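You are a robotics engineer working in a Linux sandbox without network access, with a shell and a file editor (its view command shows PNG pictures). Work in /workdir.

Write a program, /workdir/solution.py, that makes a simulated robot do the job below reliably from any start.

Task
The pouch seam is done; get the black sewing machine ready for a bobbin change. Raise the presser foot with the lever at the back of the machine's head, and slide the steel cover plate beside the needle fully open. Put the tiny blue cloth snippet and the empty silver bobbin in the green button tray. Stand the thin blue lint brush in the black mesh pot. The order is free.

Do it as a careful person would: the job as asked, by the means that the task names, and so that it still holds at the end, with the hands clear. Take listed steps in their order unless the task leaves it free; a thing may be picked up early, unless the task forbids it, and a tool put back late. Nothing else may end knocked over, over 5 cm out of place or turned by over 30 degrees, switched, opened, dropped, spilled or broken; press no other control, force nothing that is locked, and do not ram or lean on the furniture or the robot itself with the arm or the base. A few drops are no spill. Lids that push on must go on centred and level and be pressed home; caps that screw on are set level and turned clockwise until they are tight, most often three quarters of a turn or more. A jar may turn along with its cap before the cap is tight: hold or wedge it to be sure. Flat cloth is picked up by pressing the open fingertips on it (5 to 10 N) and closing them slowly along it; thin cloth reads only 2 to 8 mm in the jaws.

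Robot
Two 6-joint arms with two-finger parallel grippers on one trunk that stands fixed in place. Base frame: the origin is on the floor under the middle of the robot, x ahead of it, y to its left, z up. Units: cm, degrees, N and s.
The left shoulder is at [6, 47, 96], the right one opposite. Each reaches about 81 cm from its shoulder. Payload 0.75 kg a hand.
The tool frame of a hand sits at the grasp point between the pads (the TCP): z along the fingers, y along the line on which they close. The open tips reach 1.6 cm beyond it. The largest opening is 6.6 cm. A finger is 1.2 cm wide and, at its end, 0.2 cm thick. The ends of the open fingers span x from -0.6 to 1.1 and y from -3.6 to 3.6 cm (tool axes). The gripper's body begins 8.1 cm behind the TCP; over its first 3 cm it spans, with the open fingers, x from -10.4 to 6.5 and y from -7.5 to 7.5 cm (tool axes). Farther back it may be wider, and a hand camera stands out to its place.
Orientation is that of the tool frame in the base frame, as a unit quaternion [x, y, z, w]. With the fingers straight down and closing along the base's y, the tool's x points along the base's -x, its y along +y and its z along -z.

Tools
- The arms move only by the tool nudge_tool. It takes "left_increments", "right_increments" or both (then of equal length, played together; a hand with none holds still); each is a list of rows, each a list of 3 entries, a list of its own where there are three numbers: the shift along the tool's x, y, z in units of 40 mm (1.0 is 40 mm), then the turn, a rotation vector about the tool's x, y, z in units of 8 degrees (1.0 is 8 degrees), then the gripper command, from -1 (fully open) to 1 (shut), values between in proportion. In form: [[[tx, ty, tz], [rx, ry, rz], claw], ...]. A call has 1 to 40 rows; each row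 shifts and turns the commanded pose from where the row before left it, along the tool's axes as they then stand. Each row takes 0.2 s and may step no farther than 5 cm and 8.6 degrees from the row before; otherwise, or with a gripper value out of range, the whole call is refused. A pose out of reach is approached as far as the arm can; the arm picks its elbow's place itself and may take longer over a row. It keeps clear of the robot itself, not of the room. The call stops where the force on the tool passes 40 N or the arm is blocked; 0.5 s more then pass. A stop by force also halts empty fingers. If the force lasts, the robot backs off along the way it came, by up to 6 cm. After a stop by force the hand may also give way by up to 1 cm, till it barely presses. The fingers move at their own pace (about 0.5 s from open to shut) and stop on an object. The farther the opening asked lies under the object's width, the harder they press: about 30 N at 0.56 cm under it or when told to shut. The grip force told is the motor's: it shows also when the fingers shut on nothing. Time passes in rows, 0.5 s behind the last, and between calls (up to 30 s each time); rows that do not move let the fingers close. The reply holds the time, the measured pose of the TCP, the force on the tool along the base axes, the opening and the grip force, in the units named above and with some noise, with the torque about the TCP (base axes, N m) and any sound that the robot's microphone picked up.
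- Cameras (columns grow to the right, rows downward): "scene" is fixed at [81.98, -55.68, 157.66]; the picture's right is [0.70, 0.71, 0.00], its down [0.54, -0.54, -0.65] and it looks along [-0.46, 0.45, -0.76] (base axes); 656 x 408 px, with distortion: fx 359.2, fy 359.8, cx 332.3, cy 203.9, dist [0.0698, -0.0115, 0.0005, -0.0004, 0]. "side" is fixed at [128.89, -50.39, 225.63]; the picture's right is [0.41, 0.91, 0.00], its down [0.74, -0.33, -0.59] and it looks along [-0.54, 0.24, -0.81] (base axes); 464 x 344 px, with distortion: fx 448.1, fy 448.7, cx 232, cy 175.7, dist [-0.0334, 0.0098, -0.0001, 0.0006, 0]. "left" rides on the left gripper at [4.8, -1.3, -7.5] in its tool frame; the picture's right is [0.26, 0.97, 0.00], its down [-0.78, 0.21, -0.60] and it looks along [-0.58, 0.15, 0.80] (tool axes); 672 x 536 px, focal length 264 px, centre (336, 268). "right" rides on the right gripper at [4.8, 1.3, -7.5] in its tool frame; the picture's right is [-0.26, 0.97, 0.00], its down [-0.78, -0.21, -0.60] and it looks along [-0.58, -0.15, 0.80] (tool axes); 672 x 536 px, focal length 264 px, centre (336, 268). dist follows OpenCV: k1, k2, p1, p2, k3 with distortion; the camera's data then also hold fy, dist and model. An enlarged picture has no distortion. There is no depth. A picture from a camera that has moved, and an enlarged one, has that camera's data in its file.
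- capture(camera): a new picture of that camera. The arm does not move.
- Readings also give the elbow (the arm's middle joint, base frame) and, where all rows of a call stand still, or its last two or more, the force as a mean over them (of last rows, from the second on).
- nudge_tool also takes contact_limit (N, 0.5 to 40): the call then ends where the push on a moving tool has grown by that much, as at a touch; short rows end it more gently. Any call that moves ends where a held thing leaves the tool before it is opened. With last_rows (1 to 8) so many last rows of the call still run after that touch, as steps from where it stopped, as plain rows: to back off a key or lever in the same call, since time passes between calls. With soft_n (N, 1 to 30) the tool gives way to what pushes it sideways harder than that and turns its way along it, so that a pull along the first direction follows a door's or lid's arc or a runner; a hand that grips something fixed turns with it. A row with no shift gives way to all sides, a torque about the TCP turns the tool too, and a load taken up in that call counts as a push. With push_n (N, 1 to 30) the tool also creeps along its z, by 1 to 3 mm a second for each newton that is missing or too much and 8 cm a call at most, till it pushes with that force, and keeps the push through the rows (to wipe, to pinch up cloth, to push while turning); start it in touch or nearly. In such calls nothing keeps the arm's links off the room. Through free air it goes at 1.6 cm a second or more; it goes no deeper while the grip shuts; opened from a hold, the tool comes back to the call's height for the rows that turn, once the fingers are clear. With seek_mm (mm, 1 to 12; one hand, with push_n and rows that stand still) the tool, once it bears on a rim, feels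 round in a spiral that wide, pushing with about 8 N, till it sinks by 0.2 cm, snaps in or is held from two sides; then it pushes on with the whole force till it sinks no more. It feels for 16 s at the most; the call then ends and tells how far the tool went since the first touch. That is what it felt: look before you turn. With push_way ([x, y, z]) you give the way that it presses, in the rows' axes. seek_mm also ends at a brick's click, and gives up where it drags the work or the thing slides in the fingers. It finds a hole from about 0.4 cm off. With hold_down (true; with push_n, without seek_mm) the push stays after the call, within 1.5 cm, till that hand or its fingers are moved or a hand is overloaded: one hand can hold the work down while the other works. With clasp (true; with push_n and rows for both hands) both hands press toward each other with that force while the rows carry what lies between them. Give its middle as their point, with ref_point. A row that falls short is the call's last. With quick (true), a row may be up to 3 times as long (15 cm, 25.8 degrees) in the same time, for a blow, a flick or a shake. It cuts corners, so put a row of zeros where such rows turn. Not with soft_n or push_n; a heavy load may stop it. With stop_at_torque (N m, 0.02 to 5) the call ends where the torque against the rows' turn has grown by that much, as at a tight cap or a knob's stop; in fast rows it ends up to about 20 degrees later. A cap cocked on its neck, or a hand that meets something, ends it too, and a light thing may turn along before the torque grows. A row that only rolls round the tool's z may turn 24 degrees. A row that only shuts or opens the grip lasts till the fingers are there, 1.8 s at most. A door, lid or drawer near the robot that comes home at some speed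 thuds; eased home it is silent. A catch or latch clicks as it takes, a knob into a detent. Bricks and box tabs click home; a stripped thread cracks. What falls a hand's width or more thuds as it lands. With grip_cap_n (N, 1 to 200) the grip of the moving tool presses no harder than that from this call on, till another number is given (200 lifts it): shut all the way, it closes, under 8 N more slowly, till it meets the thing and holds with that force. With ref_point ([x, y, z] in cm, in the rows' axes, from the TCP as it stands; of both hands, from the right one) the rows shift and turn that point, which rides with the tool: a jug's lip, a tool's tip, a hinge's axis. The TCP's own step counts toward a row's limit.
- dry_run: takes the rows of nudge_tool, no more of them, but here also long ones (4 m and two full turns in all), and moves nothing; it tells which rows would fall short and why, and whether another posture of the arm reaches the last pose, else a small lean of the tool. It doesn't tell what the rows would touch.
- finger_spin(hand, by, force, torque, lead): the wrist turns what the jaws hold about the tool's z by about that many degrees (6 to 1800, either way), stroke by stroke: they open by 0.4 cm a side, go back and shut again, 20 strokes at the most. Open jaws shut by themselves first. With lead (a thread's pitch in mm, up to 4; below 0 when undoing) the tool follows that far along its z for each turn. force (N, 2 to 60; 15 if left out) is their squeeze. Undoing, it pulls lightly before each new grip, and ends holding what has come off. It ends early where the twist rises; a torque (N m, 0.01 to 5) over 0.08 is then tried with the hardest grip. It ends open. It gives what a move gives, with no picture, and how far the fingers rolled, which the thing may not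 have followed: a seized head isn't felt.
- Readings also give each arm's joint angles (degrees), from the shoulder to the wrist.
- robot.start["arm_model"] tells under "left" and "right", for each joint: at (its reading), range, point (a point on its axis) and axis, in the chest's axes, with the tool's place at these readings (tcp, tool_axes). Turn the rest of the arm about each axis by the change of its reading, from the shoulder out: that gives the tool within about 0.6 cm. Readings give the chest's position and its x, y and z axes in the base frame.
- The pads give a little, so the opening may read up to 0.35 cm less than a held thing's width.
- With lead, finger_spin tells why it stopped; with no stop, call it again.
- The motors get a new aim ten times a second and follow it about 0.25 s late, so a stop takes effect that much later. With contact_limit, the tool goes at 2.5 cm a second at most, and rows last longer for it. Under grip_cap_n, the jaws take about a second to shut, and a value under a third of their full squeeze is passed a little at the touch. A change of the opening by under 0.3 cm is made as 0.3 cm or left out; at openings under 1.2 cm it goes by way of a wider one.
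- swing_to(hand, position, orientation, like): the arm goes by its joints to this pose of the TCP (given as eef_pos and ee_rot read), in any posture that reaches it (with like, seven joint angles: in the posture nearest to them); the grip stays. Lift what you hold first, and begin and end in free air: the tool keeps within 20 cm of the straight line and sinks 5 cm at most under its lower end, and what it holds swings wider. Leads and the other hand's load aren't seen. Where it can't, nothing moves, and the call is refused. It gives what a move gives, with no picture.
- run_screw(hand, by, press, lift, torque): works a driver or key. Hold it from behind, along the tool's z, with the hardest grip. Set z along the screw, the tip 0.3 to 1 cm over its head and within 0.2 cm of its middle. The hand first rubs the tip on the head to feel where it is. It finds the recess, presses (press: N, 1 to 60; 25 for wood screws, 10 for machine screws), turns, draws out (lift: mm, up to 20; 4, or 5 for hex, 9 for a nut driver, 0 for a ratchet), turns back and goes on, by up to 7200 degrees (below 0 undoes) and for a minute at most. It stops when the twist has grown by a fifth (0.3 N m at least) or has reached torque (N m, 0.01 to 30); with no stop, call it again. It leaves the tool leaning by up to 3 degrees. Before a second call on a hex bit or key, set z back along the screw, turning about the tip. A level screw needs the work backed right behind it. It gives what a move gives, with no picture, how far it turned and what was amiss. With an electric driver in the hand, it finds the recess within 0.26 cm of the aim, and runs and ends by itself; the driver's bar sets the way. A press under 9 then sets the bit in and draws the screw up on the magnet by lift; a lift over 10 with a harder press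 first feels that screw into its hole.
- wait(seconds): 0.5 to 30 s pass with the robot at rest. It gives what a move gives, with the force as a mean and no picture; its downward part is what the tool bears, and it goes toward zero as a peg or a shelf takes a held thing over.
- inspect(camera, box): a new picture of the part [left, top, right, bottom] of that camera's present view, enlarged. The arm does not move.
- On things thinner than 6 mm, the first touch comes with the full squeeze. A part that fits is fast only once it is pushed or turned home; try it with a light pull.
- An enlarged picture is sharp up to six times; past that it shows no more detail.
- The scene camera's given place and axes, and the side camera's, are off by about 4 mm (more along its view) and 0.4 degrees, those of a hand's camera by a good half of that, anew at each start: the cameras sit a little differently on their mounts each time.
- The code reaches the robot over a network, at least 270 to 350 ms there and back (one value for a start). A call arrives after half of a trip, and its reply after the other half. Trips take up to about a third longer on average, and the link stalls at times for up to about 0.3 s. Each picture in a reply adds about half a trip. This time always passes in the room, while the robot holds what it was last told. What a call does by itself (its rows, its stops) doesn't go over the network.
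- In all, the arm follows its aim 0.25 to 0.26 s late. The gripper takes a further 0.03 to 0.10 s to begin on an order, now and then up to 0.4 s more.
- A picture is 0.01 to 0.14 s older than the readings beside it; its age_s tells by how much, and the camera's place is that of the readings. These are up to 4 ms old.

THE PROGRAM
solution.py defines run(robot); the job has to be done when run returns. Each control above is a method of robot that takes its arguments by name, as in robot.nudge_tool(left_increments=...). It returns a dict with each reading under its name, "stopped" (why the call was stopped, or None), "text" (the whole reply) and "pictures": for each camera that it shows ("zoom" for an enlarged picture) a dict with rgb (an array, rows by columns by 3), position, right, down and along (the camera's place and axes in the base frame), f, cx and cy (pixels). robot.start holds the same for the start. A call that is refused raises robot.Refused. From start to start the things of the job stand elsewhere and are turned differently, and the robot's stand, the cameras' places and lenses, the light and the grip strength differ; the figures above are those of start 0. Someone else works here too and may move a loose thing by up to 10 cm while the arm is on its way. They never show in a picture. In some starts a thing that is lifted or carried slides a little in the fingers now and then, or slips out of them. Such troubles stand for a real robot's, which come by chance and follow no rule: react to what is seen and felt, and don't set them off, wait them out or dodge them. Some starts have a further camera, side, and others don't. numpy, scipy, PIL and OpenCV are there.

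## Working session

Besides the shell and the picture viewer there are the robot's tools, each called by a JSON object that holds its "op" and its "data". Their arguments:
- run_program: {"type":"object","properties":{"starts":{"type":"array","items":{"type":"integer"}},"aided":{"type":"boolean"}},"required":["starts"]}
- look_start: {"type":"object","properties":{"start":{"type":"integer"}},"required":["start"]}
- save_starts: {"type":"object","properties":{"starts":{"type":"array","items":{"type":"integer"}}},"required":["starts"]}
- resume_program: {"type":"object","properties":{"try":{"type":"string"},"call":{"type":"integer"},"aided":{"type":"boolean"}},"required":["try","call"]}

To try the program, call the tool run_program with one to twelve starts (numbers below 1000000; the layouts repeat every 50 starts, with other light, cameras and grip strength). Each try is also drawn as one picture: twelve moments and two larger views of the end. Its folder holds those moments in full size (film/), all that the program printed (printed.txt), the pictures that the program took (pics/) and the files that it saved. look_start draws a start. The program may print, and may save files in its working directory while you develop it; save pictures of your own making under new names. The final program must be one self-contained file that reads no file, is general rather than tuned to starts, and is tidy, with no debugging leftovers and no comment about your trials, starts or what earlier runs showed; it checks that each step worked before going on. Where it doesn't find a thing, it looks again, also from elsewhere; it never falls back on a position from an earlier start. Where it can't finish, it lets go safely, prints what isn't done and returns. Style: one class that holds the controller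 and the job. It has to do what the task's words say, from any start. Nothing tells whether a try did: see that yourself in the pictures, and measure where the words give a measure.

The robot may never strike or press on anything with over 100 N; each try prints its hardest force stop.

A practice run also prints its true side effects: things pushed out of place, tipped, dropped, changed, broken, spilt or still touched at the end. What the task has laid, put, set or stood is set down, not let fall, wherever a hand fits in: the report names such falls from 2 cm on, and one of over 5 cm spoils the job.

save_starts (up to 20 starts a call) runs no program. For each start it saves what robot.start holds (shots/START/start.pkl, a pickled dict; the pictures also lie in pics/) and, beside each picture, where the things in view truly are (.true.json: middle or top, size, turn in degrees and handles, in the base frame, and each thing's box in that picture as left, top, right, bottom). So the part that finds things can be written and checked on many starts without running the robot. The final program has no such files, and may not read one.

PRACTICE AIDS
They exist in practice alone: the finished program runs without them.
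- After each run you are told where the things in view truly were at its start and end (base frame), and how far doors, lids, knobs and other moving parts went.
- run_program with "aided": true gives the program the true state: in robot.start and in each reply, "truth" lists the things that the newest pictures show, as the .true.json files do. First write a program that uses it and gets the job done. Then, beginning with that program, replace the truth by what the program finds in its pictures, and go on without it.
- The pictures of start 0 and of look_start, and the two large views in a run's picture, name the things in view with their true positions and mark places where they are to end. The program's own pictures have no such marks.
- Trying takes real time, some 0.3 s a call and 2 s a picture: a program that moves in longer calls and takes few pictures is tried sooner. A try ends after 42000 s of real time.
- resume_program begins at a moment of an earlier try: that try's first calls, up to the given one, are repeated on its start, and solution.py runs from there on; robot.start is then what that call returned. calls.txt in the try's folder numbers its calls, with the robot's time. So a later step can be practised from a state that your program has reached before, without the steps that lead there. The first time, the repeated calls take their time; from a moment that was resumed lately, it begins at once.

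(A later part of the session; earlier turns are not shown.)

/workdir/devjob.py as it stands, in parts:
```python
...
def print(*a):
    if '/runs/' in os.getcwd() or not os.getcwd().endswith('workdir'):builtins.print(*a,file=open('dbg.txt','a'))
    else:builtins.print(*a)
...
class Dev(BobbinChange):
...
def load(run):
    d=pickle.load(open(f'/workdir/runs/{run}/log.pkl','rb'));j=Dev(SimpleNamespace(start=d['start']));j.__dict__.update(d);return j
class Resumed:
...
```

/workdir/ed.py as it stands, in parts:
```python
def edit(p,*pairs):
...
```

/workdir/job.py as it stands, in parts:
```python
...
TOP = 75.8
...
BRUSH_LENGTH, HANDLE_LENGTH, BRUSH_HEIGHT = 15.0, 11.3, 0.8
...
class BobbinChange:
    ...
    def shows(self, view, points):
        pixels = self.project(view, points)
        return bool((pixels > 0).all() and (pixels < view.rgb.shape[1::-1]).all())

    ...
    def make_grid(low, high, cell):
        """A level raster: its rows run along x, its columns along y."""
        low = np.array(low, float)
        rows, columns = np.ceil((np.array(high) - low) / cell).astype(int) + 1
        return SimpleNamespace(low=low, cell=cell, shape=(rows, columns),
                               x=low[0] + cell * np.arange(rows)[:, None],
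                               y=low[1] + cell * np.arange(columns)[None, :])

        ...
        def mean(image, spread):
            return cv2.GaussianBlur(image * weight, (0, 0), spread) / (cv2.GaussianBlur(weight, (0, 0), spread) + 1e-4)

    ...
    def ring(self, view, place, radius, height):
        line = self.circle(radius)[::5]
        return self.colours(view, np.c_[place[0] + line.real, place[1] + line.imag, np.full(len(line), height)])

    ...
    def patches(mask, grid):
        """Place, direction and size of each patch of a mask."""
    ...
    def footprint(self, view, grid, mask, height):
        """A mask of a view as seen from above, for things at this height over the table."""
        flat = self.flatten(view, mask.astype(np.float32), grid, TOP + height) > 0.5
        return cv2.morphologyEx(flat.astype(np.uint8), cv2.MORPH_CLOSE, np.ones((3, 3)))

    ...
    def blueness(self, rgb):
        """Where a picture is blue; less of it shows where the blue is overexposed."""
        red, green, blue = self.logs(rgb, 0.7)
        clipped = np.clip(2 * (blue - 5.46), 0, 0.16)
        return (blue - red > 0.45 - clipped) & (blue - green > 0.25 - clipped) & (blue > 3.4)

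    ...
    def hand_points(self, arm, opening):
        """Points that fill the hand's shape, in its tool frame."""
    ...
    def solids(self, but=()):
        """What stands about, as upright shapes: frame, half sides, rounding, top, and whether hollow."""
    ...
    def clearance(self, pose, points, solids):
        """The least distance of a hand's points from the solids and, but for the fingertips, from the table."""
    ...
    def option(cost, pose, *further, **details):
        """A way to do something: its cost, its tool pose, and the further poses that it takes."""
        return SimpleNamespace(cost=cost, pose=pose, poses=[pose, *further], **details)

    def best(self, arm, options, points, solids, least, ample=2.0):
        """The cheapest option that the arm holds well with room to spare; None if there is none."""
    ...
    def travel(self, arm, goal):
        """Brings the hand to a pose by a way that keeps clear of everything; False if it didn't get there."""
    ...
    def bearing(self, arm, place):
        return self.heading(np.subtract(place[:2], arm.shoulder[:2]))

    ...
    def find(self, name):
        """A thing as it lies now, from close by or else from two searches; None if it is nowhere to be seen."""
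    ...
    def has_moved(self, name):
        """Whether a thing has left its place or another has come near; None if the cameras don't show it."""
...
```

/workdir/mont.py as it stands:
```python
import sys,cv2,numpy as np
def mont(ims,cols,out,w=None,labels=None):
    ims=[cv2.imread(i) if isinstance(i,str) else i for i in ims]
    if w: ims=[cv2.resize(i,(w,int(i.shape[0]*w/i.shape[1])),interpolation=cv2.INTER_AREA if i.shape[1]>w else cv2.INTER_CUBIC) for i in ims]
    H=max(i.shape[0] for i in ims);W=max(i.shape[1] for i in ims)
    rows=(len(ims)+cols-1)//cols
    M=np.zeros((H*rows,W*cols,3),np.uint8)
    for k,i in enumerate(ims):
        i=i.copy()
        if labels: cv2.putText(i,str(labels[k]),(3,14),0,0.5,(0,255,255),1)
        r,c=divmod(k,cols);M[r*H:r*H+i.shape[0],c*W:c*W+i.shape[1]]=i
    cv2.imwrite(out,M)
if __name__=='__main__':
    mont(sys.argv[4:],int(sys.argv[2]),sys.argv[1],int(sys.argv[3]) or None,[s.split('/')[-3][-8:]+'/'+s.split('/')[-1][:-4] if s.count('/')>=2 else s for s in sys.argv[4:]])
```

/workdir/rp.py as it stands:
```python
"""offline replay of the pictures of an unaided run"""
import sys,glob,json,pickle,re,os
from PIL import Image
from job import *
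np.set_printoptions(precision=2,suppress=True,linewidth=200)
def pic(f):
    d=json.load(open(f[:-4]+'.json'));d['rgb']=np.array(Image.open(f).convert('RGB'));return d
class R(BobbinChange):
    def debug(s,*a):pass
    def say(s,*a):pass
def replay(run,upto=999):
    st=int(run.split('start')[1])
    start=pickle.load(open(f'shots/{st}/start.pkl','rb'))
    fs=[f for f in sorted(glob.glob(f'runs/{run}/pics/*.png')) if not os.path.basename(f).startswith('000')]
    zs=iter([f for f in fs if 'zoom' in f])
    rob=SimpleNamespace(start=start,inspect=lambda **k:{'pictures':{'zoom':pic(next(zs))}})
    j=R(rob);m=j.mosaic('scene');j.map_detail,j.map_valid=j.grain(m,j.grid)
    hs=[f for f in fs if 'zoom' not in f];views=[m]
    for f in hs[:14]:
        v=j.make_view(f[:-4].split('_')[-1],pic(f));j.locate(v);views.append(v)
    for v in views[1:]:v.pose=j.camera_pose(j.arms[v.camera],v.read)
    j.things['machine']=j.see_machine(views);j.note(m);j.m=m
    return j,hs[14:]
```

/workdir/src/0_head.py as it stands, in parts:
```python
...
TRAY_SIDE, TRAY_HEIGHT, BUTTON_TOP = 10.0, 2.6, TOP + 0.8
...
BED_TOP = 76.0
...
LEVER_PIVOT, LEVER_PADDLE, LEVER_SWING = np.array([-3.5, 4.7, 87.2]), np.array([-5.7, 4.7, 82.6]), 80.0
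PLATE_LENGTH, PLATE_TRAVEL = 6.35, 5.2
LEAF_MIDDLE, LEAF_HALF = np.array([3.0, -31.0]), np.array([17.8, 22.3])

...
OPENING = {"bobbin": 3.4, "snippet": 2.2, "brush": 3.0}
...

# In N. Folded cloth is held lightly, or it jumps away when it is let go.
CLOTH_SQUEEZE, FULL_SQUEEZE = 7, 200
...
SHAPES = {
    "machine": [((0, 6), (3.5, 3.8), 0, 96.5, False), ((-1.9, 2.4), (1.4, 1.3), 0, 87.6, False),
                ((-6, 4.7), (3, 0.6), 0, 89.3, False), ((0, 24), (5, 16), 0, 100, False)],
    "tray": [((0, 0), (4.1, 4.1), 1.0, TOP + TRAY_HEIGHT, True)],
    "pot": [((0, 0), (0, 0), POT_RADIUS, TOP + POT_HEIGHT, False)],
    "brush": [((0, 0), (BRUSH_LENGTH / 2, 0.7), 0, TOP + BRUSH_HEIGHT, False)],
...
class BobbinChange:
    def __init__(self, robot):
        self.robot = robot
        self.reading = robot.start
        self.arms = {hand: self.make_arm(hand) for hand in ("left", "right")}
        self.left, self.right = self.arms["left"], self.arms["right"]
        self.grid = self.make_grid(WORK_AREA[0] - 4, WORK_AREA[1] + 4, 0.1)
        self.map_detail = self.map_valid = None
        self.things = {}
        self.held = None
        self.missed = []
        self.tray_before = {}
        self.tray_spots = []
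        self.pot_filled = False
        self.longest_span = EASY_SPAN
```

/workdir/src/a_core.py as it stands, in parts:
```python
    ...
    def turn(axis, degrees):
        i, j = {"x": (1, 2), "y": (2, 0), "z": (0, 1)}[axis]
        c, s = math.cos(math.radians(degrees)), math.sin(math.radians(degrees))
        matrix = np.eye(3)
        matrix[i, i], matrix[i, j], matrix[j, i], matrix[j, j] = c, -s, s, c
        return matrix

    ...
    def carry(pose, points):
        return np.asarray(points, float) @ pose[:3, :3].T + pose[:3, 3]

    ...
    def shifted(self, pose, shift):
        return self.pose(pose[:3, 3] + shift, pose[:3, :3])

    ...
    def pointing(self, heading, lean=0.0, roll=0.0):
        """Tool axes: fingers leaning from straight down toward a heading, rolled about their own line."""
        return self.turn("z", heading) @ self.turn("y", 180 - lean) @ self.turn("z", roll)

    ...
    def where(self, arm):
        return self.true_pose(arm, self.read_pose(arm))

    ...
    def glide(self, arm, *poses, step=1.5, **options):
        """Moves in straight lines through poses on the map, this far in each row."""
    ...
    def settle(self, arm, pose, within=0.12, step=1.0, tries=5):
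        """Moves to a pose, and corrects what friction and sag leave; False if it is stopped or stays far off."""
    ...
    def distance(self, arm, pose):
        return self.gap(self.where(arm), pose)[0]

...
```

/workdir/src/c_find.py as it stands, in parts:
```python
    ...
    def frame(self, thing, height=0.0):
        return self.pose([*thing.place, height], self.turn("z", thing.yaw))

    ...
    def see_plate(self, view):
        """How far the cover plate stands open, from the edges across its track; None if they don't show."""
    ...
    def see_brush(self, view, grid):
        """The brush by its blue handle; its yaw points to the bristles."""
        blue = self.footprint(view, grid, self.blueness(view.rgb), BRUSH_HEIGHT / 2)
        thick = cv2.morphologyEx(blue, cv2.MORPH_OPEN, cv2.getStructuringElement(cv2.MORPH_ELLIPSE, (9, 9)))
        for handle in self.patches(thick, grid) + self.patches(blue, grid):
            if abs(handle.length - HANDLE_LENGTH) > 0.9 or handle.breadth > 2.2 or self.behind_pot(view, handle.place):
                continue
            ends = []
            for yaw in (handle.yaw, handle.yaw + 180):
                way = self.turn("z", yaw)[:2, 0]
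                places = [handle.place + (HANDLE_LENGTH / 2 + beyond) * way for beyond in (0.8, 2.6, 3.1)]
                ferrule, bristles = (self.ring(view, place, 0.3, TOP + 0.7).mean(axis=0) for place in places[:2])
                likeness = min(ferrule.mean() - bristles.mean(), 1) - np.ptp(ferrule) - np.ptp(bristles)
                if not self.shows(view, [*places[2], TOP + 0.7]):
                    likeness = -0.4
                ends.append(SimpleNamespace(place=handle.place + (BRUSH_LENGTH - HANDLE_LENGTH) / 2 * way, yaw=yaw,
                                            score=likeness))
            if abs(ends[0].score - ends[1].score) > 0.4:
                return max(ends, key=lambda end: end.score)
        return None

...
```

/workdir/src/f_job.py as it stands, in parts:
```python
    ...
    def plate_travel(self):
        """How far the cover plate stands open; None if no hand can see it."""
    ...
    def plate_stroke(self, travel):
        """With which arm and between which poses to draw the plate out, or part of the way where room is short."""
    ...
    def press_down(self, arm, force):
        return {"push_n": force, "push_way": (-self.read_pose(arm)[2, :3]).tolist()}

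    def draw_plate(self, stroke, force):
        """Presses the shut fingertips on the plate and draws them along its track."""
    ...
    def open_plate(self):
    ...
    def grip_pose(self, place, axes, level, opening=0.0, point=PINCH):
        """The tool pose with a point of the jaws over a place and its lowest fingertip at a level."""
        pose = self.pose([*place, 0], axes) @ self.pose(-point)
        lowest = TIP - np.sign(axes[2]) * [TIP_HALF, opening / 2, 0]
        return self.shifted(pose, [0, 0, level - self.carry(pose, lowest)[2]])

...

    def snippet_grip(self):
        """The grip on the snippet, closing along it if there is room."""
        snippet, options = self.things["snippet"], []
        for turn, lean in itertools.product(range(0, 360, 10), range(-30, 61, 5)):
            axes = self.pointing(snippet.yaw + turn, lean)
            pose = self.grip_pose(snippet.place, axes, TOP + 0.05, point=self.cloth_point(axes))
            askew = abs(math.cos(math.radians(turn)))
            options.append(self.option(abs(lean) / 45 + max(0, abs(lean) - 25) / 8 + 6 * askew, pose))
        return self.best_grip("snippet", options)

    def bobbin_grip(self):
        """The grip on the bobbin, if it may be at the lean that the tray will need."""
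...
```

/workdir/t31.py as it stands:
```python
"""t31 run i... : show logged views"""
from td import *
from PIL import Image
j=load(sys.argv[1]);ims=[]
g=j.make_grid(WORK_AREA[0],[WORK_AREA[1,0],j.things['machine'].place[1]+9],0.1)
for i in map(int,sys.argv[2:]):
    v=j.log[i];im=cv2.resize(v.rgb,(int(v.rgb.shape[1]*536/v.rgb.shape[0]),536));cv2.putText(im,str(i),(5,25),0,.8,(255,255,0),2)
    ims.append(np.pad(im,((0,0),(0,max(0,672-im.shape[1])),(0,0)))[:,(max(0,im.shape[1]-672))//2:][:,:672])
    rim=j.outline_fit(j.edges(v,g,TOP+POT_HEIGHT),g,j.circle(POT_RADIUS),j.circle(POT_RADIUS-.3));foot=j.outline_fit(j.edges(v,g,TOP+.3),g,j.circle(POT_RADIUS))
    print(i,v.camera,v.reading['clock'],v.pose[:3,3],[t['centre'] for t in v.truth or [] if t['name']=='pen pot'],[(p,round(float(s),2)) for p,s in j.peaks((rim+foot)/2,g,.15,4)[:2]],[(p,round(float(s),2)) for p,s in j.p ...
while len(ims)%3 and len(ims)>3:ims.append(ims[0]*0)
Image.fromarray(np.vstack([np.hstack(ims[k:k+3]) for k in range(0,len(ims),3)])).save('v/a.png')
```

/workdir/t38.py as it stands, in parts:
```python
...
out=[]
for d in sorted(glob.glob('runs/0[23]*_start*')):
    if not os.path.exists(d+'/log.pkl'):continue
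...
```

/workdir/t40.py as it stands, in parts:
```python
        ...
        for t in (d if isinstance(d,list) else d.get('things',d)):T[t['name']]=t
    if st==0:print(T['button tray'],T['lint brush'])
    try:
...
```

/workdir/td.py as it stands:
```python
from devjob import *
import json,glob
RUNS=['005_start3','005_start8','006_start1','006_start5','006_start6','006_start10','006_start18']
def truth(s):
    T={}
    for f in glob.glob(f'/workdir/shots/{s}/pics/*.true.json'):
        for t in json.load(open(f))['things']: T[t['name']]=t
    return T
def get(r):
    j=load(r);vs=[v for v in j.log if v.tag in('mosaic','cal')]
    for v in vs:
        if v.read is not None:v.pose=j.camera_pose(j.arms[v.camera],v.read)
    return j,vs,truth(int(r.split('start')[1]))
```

```bash
cd /workdir; python t31.py 035_start73 52 56 60; cat t24.py | head -40; ls t*.py | wc -l
```

```text
52 right 592.6 [40.15 -6.17 96.91] [[56.3, -33.5, 80.7]] [(array([42.8, -4.3]), 0.2), (array([28.4,  1.6]), 0.19)] [(array([30.7, 12.4]), 0.27)]
56 right 610.0 [32.97 -0.85 96.31] [[56.3, -33.5, 80.7]] [(array([ 64.1, -25.2]), 0.18), (array([ 56.3, -17.9]), 0.18)] [(array([43.9, -8.5]), 0.25)]
60 right 626.0 [33.47 -0.9  96.47] [[56.3, -33.5, 80.7]] [(array([ 51. , -40.4]), 0.21), (array([ 42.4, -23.6]), 0.18)] [(array([44.1, -8.4]), 0.28)]
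from td import *
from mont import mont
j=load('026_start56')
g=j.make_grid(WORK_AREA[0],[WORK_AREA[1,0],j.things['machine'].place[1]+9],0.1)
j.pot_filled=False;ims=[]
for i in (36,38,39,41,43,44):
    v=j.log[i]
    blue = j.footprint(v, g, j.blueness(v.rgb), BRUSH_HEIGHT / 2)
    thick = cv2.morphologyEx(blue, cv2.MORPH_OPEN, cv2.getStructuringElement(cv2.MORPH_ELLIPSE, (9, 9)))
    for h in j.patches(thick,g)[:1]:
        out=[]
        for yaw in (h.yaw,h.yaw+180):
            way=j.turn('z',yaw)[:2,0]
            f,b=(j.ring(v,h.place+(HANDLE_LENGTH/2+x)*way,0.3,TOP+0.7).mean(axis=0) for x in (0.8,2.6))
            out.append((f,b,round(float(min(f.mean()-b.mean(),1)-np.ptp(f)-np.ptp(b)),2)))
        print(i,h.place,round(h.length,2),round(h.breadth,2),out)
    ims.append(np.ascontiguousarray(v.rgb[...,::-1]))
mont(ims,3,'v/a.png',500)
44
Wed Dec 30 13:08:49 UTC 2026: solution.py = final.py (v1), start unaided on 20..
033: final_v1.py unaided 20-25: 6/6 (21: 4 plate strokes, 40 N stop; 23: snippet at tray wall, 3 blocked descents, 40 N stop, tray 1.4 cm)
```

View /workdir/v/a.png

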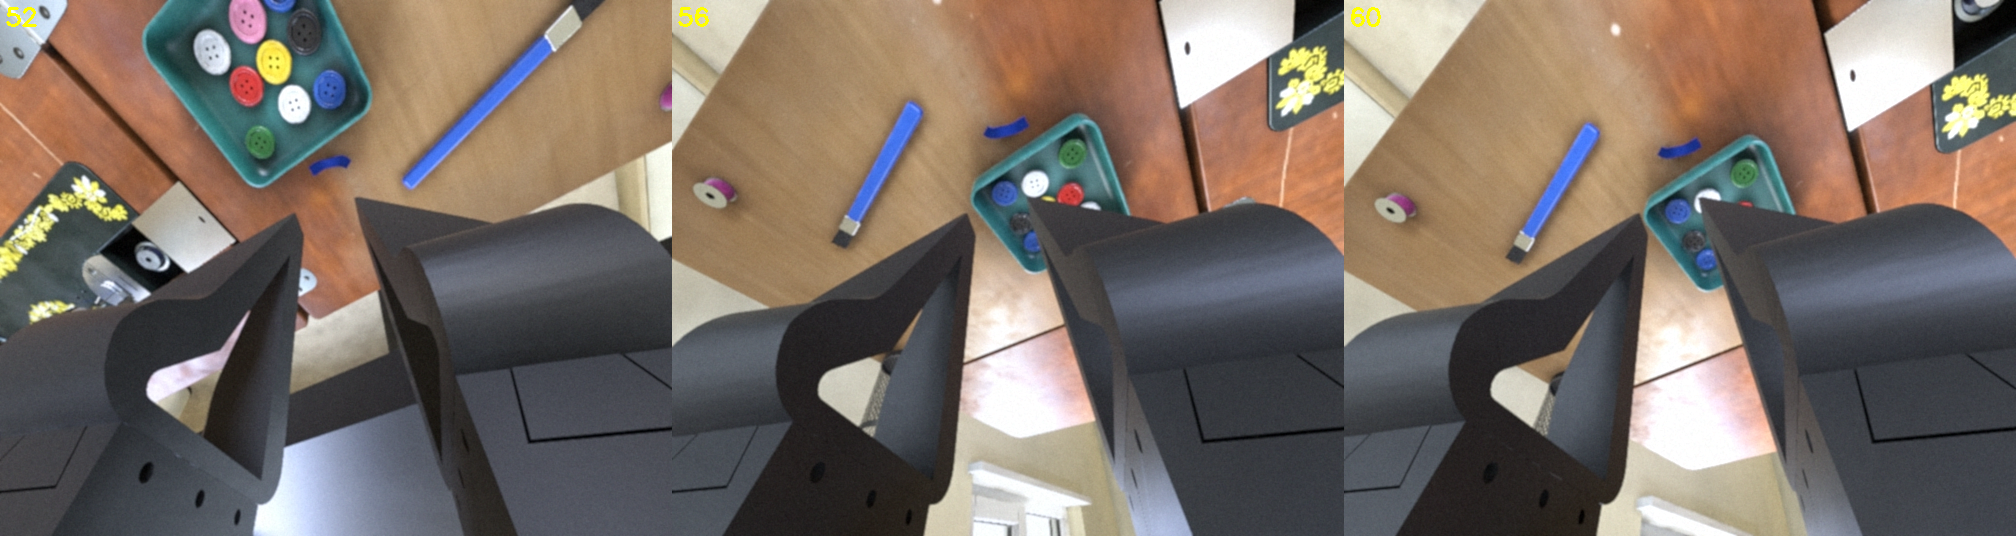

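```bash
cd /workdir; cat > t41.py <<'P'
from devjob import *
import glob
out=[]
for d in sorted(glob.glob('runs/0[23]*_start*')):
    if not os.path.exists(d+'/log.pkl'):continue
    if d[5:8] not in('020','026','031','032','035'):continue
    L=pickle.load(open(d+'/log.pkl','rb'))
    if 'machine' not in L['things']:continue
    j=Dev.__new__(Dev);j.things=L['things']
    for i,v in enumerate(L['log']):
        if not getattr(v,'truth',None) or v.held or (v.tag!='mosaic' and v.reading['clock']<120):continue
        t=[x for x in v.truth if x['name']=='lint brush']
        if not t or t[0]['centre'][2]>76.4:continue
        c=np.array(t[0]['centre'][:2]);g=j.make_grid(c-12,c+12,.1)
        blue = j.footprint(v, g, j.blueness(v.rgb), BRUSH_HEIGHT / 2)
        thick = cv2.morphologyEx(blue, cv2.MORPH_OPEN, cv2.getStructuringElement(cv2.MORPH_ELLIPSE, (9, 9)))
        for h in j.patches(thick,g)+j.patches(blue,g):
            if abs(h.length - HANDLE_LENGTH) > 0.9 or h.breadth > 2.2:continue
            ya=h.yaw if np.cos(np.radians(h.yaw-t[0]['yaw']))>0 else h.yaw+180;e=[]
            for yaw in(ya,ya+180):
                way=j.turn('z',yaw)[:2,0];pl=[h.place+(HANDLE_LENGTH/2+x)*way for x in(.8,2.6,3.1)]
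                f,b=(j.ring(v,p,0.3,TOP+0.7).mean(axis=0) for p in pl[:2])
                e.append([f.mean()-b.mean(),np.ptp(f),np.ptp(b),j.shows(v,[*pl[2],TOP+.7])])
            out.append((d[5:],i,v.camera,np.array(e,float)));break
pickle.dump(out,open('v/ends.pkl','wb'))
P
python t41.py; cat > t42.py <<'P'
import pickle,numpy as np
np.set_printoptions(precision=2,suppress=True,linewidth=200)
o=pickle.load(open('v/ends.pkl','rb'));E=np.array([x[3] for x in o]);print(E.shape)
for k,n in((0,'true'),(1,'tail')):
    s=E[:,k][E[:,k,3]>0];print(n,len(s));print(np.percentile(s[:,:3],[0,1,5,50,95,99,100],axis=0).T)
def ev(w,un,th,wb=1):
    L=np.minimum(E[...,0],1)-w*E[...,1]-wb*E[...,2];L=np.where(E[...,3]>0,L,un);d=L[:,0]-L[:,1]
    print(w,wb,un,th,'right',(d>th).sum(),'none',(abs(d)<=th).sum(),'WRONG',(d<-th).sum(),'worst',np.sort(d)[:4],[o[i][:3] for i in np.where(d<-th)[0]])
for a in[(1,-.4,.4),(1,-.2,.5),(1.5,-.5,.5),(2,-.6,.6),(2,-.7,.7),(2,-.5,.6),(2,-.5,.7),(2,-.7,.7,1.5)]:ev(*a)
P
python t42.py
```

```text
(439, 2, 4)
true 414
[[-0.11  0.15  0.72  1.18  1.54  1.73  1.97]
 [ 0.    0.    0.    0.08  0.25  0.45  0.47]
 [ 0.    0.    0.01  0.07  0.2   0.3   0.39]]
tail 373
[[-0.66 -0.39 -0.17 -0.02  0.45  0.66  1.32]
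 [ 0.02  0.07  0.25  0.57  0.73  0.85  0.98]
 [ 0.04  0.07  0.11  0.56  0.82  0.88  1.06]]
1 1 -0.4 0.4 right 428 none 10 WRONG 1 worst [-0.6  -0.38 -0.18 -0.16] [('035_start73', 52, 'right')]
1 1 -0.2 0.5 right 426 none 13 WRONG 0 worst [-0.4  -0.38 -0.15  0.  ] []
1.5 1 -0.5 0.5 right 427 none 12 WRONG 0 worst [-0.47 -0.32 -0.2  -0.19] []
2 1 -0.6 0.6 right 427 none 12 WRONG 0 worst [-0.35 -0.27 -0.24 -0.19] []
2 1 -0.7 0.7 right 422 none 17 WRONG 0 worst [-0.45 -0.34 -0.29 -0.27] []
2 1 -0.5 0.6 right 426 none 13 WRONG 0 worst [-0.27 -0.25 -0.14 -0.09] []
2 1 -0.5 0.7 right 423 none 16 WRONG 0 worst [-0.27 -0.25 -0.14 -0.09] []
2 1.5 -0.7 0.7 right 424 none 15 WRONG 0 worst [-0.43 -0.27 -0.21 -0.13] []
```

```bash
cd /workdir; grep -n 'def see_plate' -A18 src/c_find.py; grep -n 'def draw_plate' -A48 src/f_job.py; grep -n 'def best_grip' -A10 src/f_job.py; grep -n 'def stow' -A34 src/f_job.py; cat build.sh; cat t35.py
```

```text
90:    def see_plate(self, view):
91-        """How far the cover plate stands open, from the edges across its track; None if they don't show."""
92-        cell = 0.05
93-        across, along = np.linspace(-2.7, 2.7, 19), np.arange(4.0, -9.5, -cell)
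94-        track = self.carry(self.frame(self.things["machine"]), [[x, y, BED_TOP] for x in across for y in along])
95-        colours = cv2.GaussianBlur(self.colours(view, track).reshape(len(across), len(along), 3), (7, 1), 1.2)
96-        steps = np.quantile(np.linalg.norm(np.gradient(colours, axis=1), axis=2), 0.35, axis=0)
97-        edge = steps / (steps + 0.06)
98-        length = round(PLATE_LENGTH / cell)
99-        score, travel = max(
100-            (edge[[seam, seam + gap, seam + gap + length]].sum() - 2 * edge[seam + gap:][8:length - 8].max(), gap * cell)
101-            for seam in range(9, 24) for gap in range(round(PLATE_TRAVEL / cell) + 6))
102-        self.debug("plate", score, travel)
103-        return travel if score > 1.0 else None
104-
105-    def see_tray(self, view, grid):
106-        red, green, blue = self.logs(view.rgb)
107-        teal = (green - red > 0.25) & (blue - red > 0.1) & (green - blue > -0.15) & (green > 3.0)
108-        sides = [((half - 4j) * 1j ** k, (half + 4j) * 1j ** k) for half in (TRAY_SIDE / 2, TRAY_SIDE / 2 - 0.25)
99:    def draw_plate(self, stroke, force):
100-        """Presses the shut fingertips on the plate and draws them along its track."""
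101-        arm, (first, last) = stroke.arm, stroke.poses
102-        self.debug("stroke", arm.name, stroke.cost, stroke.length, force)
103-        self.take_turn(arm)
104-        arm.opening = 0
105-        if not self.travel(arm, self.shifted(self.between(first, last, 2.5 / stroke.length), [0, 0, 3.5])):
106-            return
107-        if self.settle(arm, self.shifted(first, [0, 0, 1.0]), within=0.2):
108-            self.settle(arm, self.shifted(first, [0, 0, 0.1]), within=0.15, tries=2)
109-            self.jaws(arm, *[0] * 6, **self.press_down(arm, force))
110-            self.say(arm, "press %s" % first[:3, 3])
111-            for share in (0.3, 0.6, 0.9, 1, 1, 1):
112-                goal = self.between(first, last, share)
113-                goal[2, 3] = self.where(arm)[2, 3]
114-                if self.distance(arm, goal) > 0.3:
115-                    self.glide(arm, goal, step=0.3, **self.press_down(arm, force))
116-            self.say(arm, "drag %s" % last[:3, 3])
117-            self.glide(arm, self.shifted(self.where(arm), [0, -0.5, 1.0]), step=0.4)
118-            self.say(arm, "off")
119-        self.settle(arm, self.shifted(self.where(arm), [0, 0, 3]), within=0.6)
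120-
121-    def open_plate(self):
122-        travel, force = 0.0, 12
123-        for _ in range(6):
124-            stroke = self.plate_stroke(travel)
125-            if stroke is None:
126-                break
127-            self.draw_plate(stroke, force)
128-            before, travel = travel, self.plate_travel()
129-            if travel is None:
130-                break
131-            if travel > PLATE_TRAVEL - 0.25:
132-                return True
133-            if travel < before + stroke.length - 1:
134-                force = min(force + 6, 28)
135-        return False
136-
137-    # ------------------------------------------------- taking and carrying
138-
139-    def grip_pose(self, place, axes, level, opening=0.0, point=PINCH):
140-        """The tool pose with a point of the jaws over a place and its lowest fingertip at a level."""
141-        pose = self.pose([*place, 0], axes) @ self.pose(-point)
142-        lowest = TIP - np.sign(axes[2]) * [TIP_HALF, opening / 2, 0]
143-        return self.shifted(pose, [0, 0, level - self.carry(pose, lowest)[2]])
144-
145-    def best_grip(self, name, options, least=-0.1):
146-        """The best of these grips; those like one that has missed count as worse."""
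147-        for option in options:
145:    def best_grip(self, name, options, least=-0.1):
146-        """The best of these grips; those like one that has missed count as worse."""
147-        for option in options:
148-            option.cost += sum(np.all(np.less(self.gap(option.pose, pose), (2, 12))) for pose in self.missed)
149-        points = self.hand_points(self.right, OPENING[name])
150-        return self.best(self.right, options, points, self.solids(but=[name]), least, 1.5)
151-
152-    def holds(self, name):
153-        low, high = HELD_WIDTH[name]
154-        return low < self.width(self.right) < high
155-
320:    def stow(self, name):
321-        """Puts the snippet or the bobbin in the tray."""
322-        points = TIP + np.array(list(itertools.product((-1, 1), (-1, 1), (-0.5, 0.6))))
323-        for _ in range(7):
324-            tray = self.find("tray")
325-            if tray is None:
326-                return False
327-            if self.in_tray(name):
328-                del self.tray_before[name]
329-                return True
330-            if self.find(name) is None:
331-                return any("tray" in self.note(self.look_at("tray", aside)) and self.in_tray(name)
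332-                           for aside in (50, -50))
333-            grip = self.bobbin_grip() if name == "bobbin" else self.snippet_grip()
334-            if grip is None:
335-                return False
336-            picked = self.pick(name, grip, points)
337-            self.tray_before[name] = tray
338-            if picked:
339-                up = grip.pose[2, :3] if name == "bobbin" else None
340-                spot = self.deliver("tray", partial(self.tray_spot, name, up), 4)
341-                if spot is not None:
342-                    self.release(name)
343-                    self.tray_spots.append(spot.offset)
344-        return False
345-
346-    # ------------------------------------------------------------ the brush
347-
348-    def lying(self, brush):
349-        return self.frame(brush, TOP + BRUSH_HEIGHT / 2)
350-
351-    def brush_grip(self, along, lean, roll, skew=0, bank=0):
352-        """A grip across the brush, with the brush's pose in the hand once the jaws have squared it."""
353-        spot = self.lying(self.things["brush"]) @ self.pose([along, 0, 0], self.turn("z", skew))
354-        axes = spot[:3, :3] @ self.turn("x", bank) @ self.pointing(180, lean, roll)
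cd /workdir; cat src/*.py > job.py
"""Monte Carlo of plans on plausible layouts: t35 n"""
from tp import *
from multiprocessing import Pool
print=builtins.print
L=[layout(s).things for s in range(20)]
def pts(j,n,t):
    if n=='brush':return j.brush_points(j.frame(t))[:,:2],.7
    if n=='tray':return j.carry(j.frame(t),[[x,y,0] for x in np.linspace(-4.5,4.5,7) for y in np.linspace(-4.5,4.5,7)])[:,:2],.5
    return t.place[None],{'pot':4,'snippet':-1.2}.get(n,1)
def sample(seed):
    r=np.random.default_rng(seed);j=layout(int(r.integers(20)));T=j.things;m=T['machine'].place
    T['wound bobbin']=SimpleNamespace(place=m+[r.uniform(-13,-6),r.uniform(-50,-40)],yaw=0)
    while True:
        for n in('tray','pot','bobbin','brush'):
            k=L[r.integers(20)];T[n]=SimpleNamespace(place=k[n].place+(m-k['machine'].place)*.5+r.normal(size=2)*2,yaw=r.uniform(-180,180) if n!='pot' else 0)
        N=[n for n in T if n!='machine'];P={n:pts(j,n,T[n]) for n in N}
        if all(np.linalg.norm(P[a][0][:,None]-P[b][0][None],axis=2).min()-P[a][1]-P[b][1]>3.6 for a,b in itertools.combinations(N,2)) and \
           all((np.abs(P[n][0]-m-LEAF_MIDDLE)<LEAF_HALF+[4*(n=='tray'),2*(n=='tray')]-P[n][1]+1).all() for n in('tray','pot','bobbin','brush')):break
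    T['tray'].view=j.plain_view('scene');return j
def one(seed):
    j=sample(seed);T=j.things;o={'seed':seed}
    def two(f):
        for k,sp in enumerate((EASY_SPAN,STRETCHED_SPAN)):
            j.longest_span=sp;g=f()
            if g is not None:return g,k
        return None,2
    def put(n,f):
        g,k=two(f);o[n]=(k,g and round(float(getattr(g,'room',9)),2));return g
    put('plate',lambda:j.plate_stroke(0));put('plate2',lambda:j.plate_stroke(3.3))
    for n in('tray','snippet','bobbin','pot','brush'):
        t=np.array([*T[n].place,TOP+(7 if n=='pot' else 1)]);put('look '+n,lambda:j.outlook(j.right,t,j.bearing(j.right,t)))
    put('snippet',j.snippet_grip);put('sspot',lambda:j.tray_spot('snippet'));del T['snippet']
    g=put('bobbin',j.bobbin_grip)
    if g:put('bspot',lambda:j.tray_spot('bobbin',g.pose[2,:3]));del T['bobbin']
    def br():
        h=j.standing_holds();return j.standing_grip(T['brush'],h) or j.turning_grip(h)
    g=put('brush',br);o['turn']=g is not None and g.layout is not None
    return o
def report():
    R=[eval(l) for l in open('v/mc.txt')];print(len(R))
    for k in R[0]:
        if k in('seed','turn'):continue
        X=[(r['seed'],*r[k]) for r in R if k in r]
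        print(k,'none',[s for s,a,b in X if a==2],'stretched',[s for s,a,b in X if a==1],'tight',[(s,b) for s,a,b in X if a<2 and b<.3])
    print('turn',sum(r['turn'] for r in R))
if __name__=='__main__':
    if len(sys.argv)<2:report()
    else:
        for s in range(int(sys.argv[1]),int(sys.argv[2])):print(one(s),file=open('v/mc.txt','a'))
```

```bash
cd /workdir; python - <<'P'
from ed import edit
edit('0_head.py',
('''PLATE_LENGTH, PLATE_TRAVEL = 6.35, 5.2
''','''PLATE_LENGTH, PLATE_TRAVEL, NEARLY_OPEN = 6.35, 5.2, 4.85
'''),
('''# In N. Folded''','''# How far from the tray a thing has to lie for the fingers to fit, and how far the tray may be shifted for that.
FINGER_ROOM, TRAY_LEEWAY = 1.9, 3.0

# In N. Folded'''))
edit('a_core.py',
('''        self.tray_spots = []
''','''        self.tray_spots = []
        self.tray_shift = np.zeros(3)
        self.plate_open = 0.0
'''))
edit('c_find.py',
(('''        score, travel = max(
''','''    def see_tray'''),'''        score, seam, front = max(
            (edge[[seam, front, front + length]].sum() - 2 * edge[front:][8:length - 8].max(), seam, front)
            for seam in range(9, 24) for front in range(seam, seam + round(PLATE_TRAVEL / cell) + 6))
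        weights = np.median(np.gradient(np.exp(colours).mean(axis=2), axis=1), axis=0) ** 2 + 1e-6
        seam, front = (np.average(near, weights=weights[near]) for near in np.add.outer([seam, front], range(-5, 6)))
        self.debug("plate", score, (front - seam) * cell)
        return (front - seam) * cell if score > 1.0 else None

'''),
('''- np.ptp(ferrule) - np.ptp(bristles)''','''- 2 * np.ptp(ferrule) - np.ptp(bristles)'''),
('''likeness = -0.4''','''likeness = -0.5'''),
('''ends[1].score) > 0.4''','''ends[1].score) > 0.6'''))
edit('f_job.py',
('''                if self.distance(arm, goal) > 0.3:
                    self.glide(arm, goal, step=0.3, **self.press_down(arm, force))
''','''                if self.distance(arm, goal) > 0.3 and not self.glide(arm, goal, step=0.3, **self.press_down(arm, force)):
                    break
'''),
(('''    def open_plate(self):''','''    # ------------------------------------------------- taking'''),'''    def open_plate(self):
        """Draws the plate out until it is seen at the end of its track, or comes no farther just short of it."""
        force = 12
        for _ in range(5):
            before = self.plate_travel() if self.plate_open is None else self.plate_open
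            stroke = None if before is None else self.plate_stroke(before)
            if stroke is None:
                break
            self.plate_open = None
            self.draw_plate(stroke, force)
            self.plate_open = travel = self.plate_travel()
            if travel is None:
                break
            if travel > PLATE_TRAVEL - 0.12 or min(before, travel) > NEARLY_OPEN:
                return True
            if travel < min(before + stroke.length - 1, NEARLY_OPEN - 0.2):
                force = min(force + 6, 28)
        return False

'''),
('''        """The best of these grips; those like one that has missed count as worse."""''',
 '''        """The best of these grips that keeps out of the tray; those like one that has missed count as worse."""'''),
('''        points = self.hand_points(self.right, OPENING[name])
        return self.best(self.right, options, points, self.solids(but=[name]), least, 1.5)''',
'''        solids = [(*shape, False) for *shape, _ in self.solids(but=[name])]
        return self.best(self.right, options, self.hand_points(self.right, OPENING[name]), solids, least, 1.5)'''),
('''    def snippet_grip(self):''','''    def tray_stroke(self, name):
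        """How to draw the tray from inside clear of a thing; None if there is no need or no room for it."""
        arm, tray, points = self.right, self.things["tray"], self.hand_points(self.right, 0)
        reach = 1.2 if name == "snippet" else 0
        thing = self.carry(self.frame(self.things[name], TOP), [[-reach, 0, 0], [0, 0, 0], [reach, 0, 0]])
        walls = [(self.frame(tray), *SHAPES["tray"][0][1:])]
        if self.clearance(np.eye(4), thing, walls) > FINGER_ROOM:
            return None
        machine, options = self.frame(self.things["machine"]), []
        others = self.solids(but=["tray"]) + [(machine, (3.1, PLATE_TRAVEL + 3.2), 0, BED_TOP, False)]
        for turn, length in itertools.product(range(0, 360, 90), (1.0, 1.5, 2.0)):
            moving = self.frame(tray, TOP) @ self.pose([0, 0, 0], self.turn("z", turn))
            way, front = moving[:3, 0], [[TRAY_SIDE / 2 + length, aside, 0] for aside in np.linspace(-4.7, 4.7, 20)]
            on_leaf = self.carry(np.linalg.inv(machine) @ moving, [length, 0, 0])[:2] - LEAF_MIDDLE
            if (self.clearance(self.pose(-length * way), thing, walls) < FINGER_ROOM + 0.2
                    or self.clearance(moving, np.array(front), others) < 0.3 or (np.abs(on_leaf) > LEAF_HALF - 3).any()
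                    or np.linalg.norm(self.tray_shift + length * way) > TRAY_LEEWAY):
                continue
            for swerve, lean in itertools.product((0, -20, 20), range(0, 41, 10)):
                axes = self.pointing(self.bearing(arm, tray.place) + swerve, lean)
                pose = self.grip_pose(tray.place, axes, BUTTON_TOP + 0.7)
                places = self.carry(np.linalg.inv(moving) @ pose, points)
                free = TRAY_SIDE / 2 - 0.3 - places[places[:, 2] < TRAY_HEIGHT, 0].max()
                options.append(self.option(abs(length - 1.5) + lean / 45, pose, self.shifted(pose, (free + length) * way),
                                           shift=length * way))
        return self.best(arm, options, points, self.solids(but=["tray"]), 0.5)

    def draw_tray(self, stroke):
        """Sets the shut fingers into the tray and draws it along by its wall."""
        arm, (first, last) = self.right, stroke.poses
        self.debug("draw tray", stroke.shift, stroke.cost)
        arm.opening = 0
        if not self.travel(arm, self.shifted(first, [0, 0, 4])) or self.has_moved("tray"):
            return
        self.tray_shift += stroke.shift
        if self.settle(arm, first, within=0.25):
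            self.settle(arm, last, within=0.25, step=0.4, tries=2)
            self.say(arm, "drawn %s" % last[:3, 3])
            self.settle(arm, self.shifted(self.where(arm), -stroke.shift), within=0.5)
        self.settle(arm, self.shifted(self.where(arm), [0, 0, 4]), within=0.8)

    def snippet_grip(self):'''),
('''            grip = self.bobbin_grip() if name''','''            stroke = self.tray_stroke(name)
            if stroke is not None:
                self.draw_tray(stroke)
                continue
            grip = self.bobbin_grip() if name'''),
('''        for _ in range(7):
            tray = self.find("tray")''','''        for _ in range(8):
            tray = self.find("tray")'''))
P
sh build.sh; cat tp.py; cat > t43.py <<'P'
from rp import *
out=pickle.load(open('v/plates2.pkl','rb'));j=R.__new__(R);e=[]
for m,v,f,t in out:
    j.things={'machine':m};x=j.see_plate(v);e.append(x-t['now'])
print(np.round(e,2),np.mean(e),np.std(e))
P
python t43.py
```

```text
from td import *
def layout(s):
    T=truth(s);j=Dev(SimpleNamespace(start=pickle.load(open(f'shots/{s}/start.pkl','rb'))))
    for n,k in(('slide plate','machine'),('button tray','tray'),('pen pot','pot'),('lint brush','brush'),('cloth snippet','snippet'),('empty bobbin','bobbin'),('pink bobbin','wound bobbin')):
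        if n in T:j.things[k]=SimpleNamespace(place=np.array(T[n]['centre'][:2]),yaw=T[n].get('yaw',90 if k=='snippet' else 0))
    return j
[-0.17 -0.09 -0.09 -0.02  0.03 -0.12 -0.1  -0.09 -0.26 -0.2  -0.02  0.05  0.07  0.05 -0.17 -0.1  -0.15  0.14 -0.04 -0.02 -0.03 -0.09 -0.05 -0.16 -0.2   0.05 -0.15 -0.02 -0.05 -0.15 -0.16 -0.05  0.
 -0.1  -0.02 -0.05 -0.19 -0.2   0.15  0.08  0.1  -0.15 -0.13 -0.05  0.   -0.05 -0.15 -0.3  -0.3  -0.3  -0.25 -0.3  -0.3  -0.25 -0.25 -0.25 -0.25 -0.25 -0.25 -0.25 -0.25 -0.25 -0.25 -0.2 ] -0.11828124999999982 0.11939371172066607Traceback (most recent call last):
  File "<stdin>", line 10, in <module>
  File "/workdir/ed.py", line 6, in edit
    assert s.count(a)==1,(p,a,s.count(a))
           ^^^^^^^^^^^^^
AssertionError: ('/workdir/src/a_core.py', '        self.tray_spots = []\n', 0)
```

```bash
cd /workdir; grep -n 'NEARLY_OPEN\|FINGER_ROOM\|tray_spots = \|tray_shift\|plate_open\|tray_stroke' src/*.py; diff -rq src src_032; head -c 300 solution.py
```

```text
src/0_head.py:33:PLATE_LENGTH, PLATE_TRAVEL, NEARLY_OPEN = 6.35, 5.2, 4.85
src/0_head.py:45:FINGER_ROOM, TRAY_LEEWAY = 1.9, 3.0
src/0_head.py:104:        self.tray_spots = []
Files src/0_head.py and src_032/0_head.py differ
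Files src/a_core.py and src_032/a_core.py differ
Files src/b_view.py and src_032/b_view.py differ
Files src/c_find.py and src_032/c_find.py differ
Files src/d_plan.py and src_032/d_plan.py differ
Files src/e_look.py and src_032/e_look.py differ
Files src/f_job.py and src_032/f_job.py differ
import sys
sys.path.insert(0,'/workdir')
from devjob import *
def run(robot):
    j=Dev(robot)
    try:
        j.work()
    finally:
        j.save()
```

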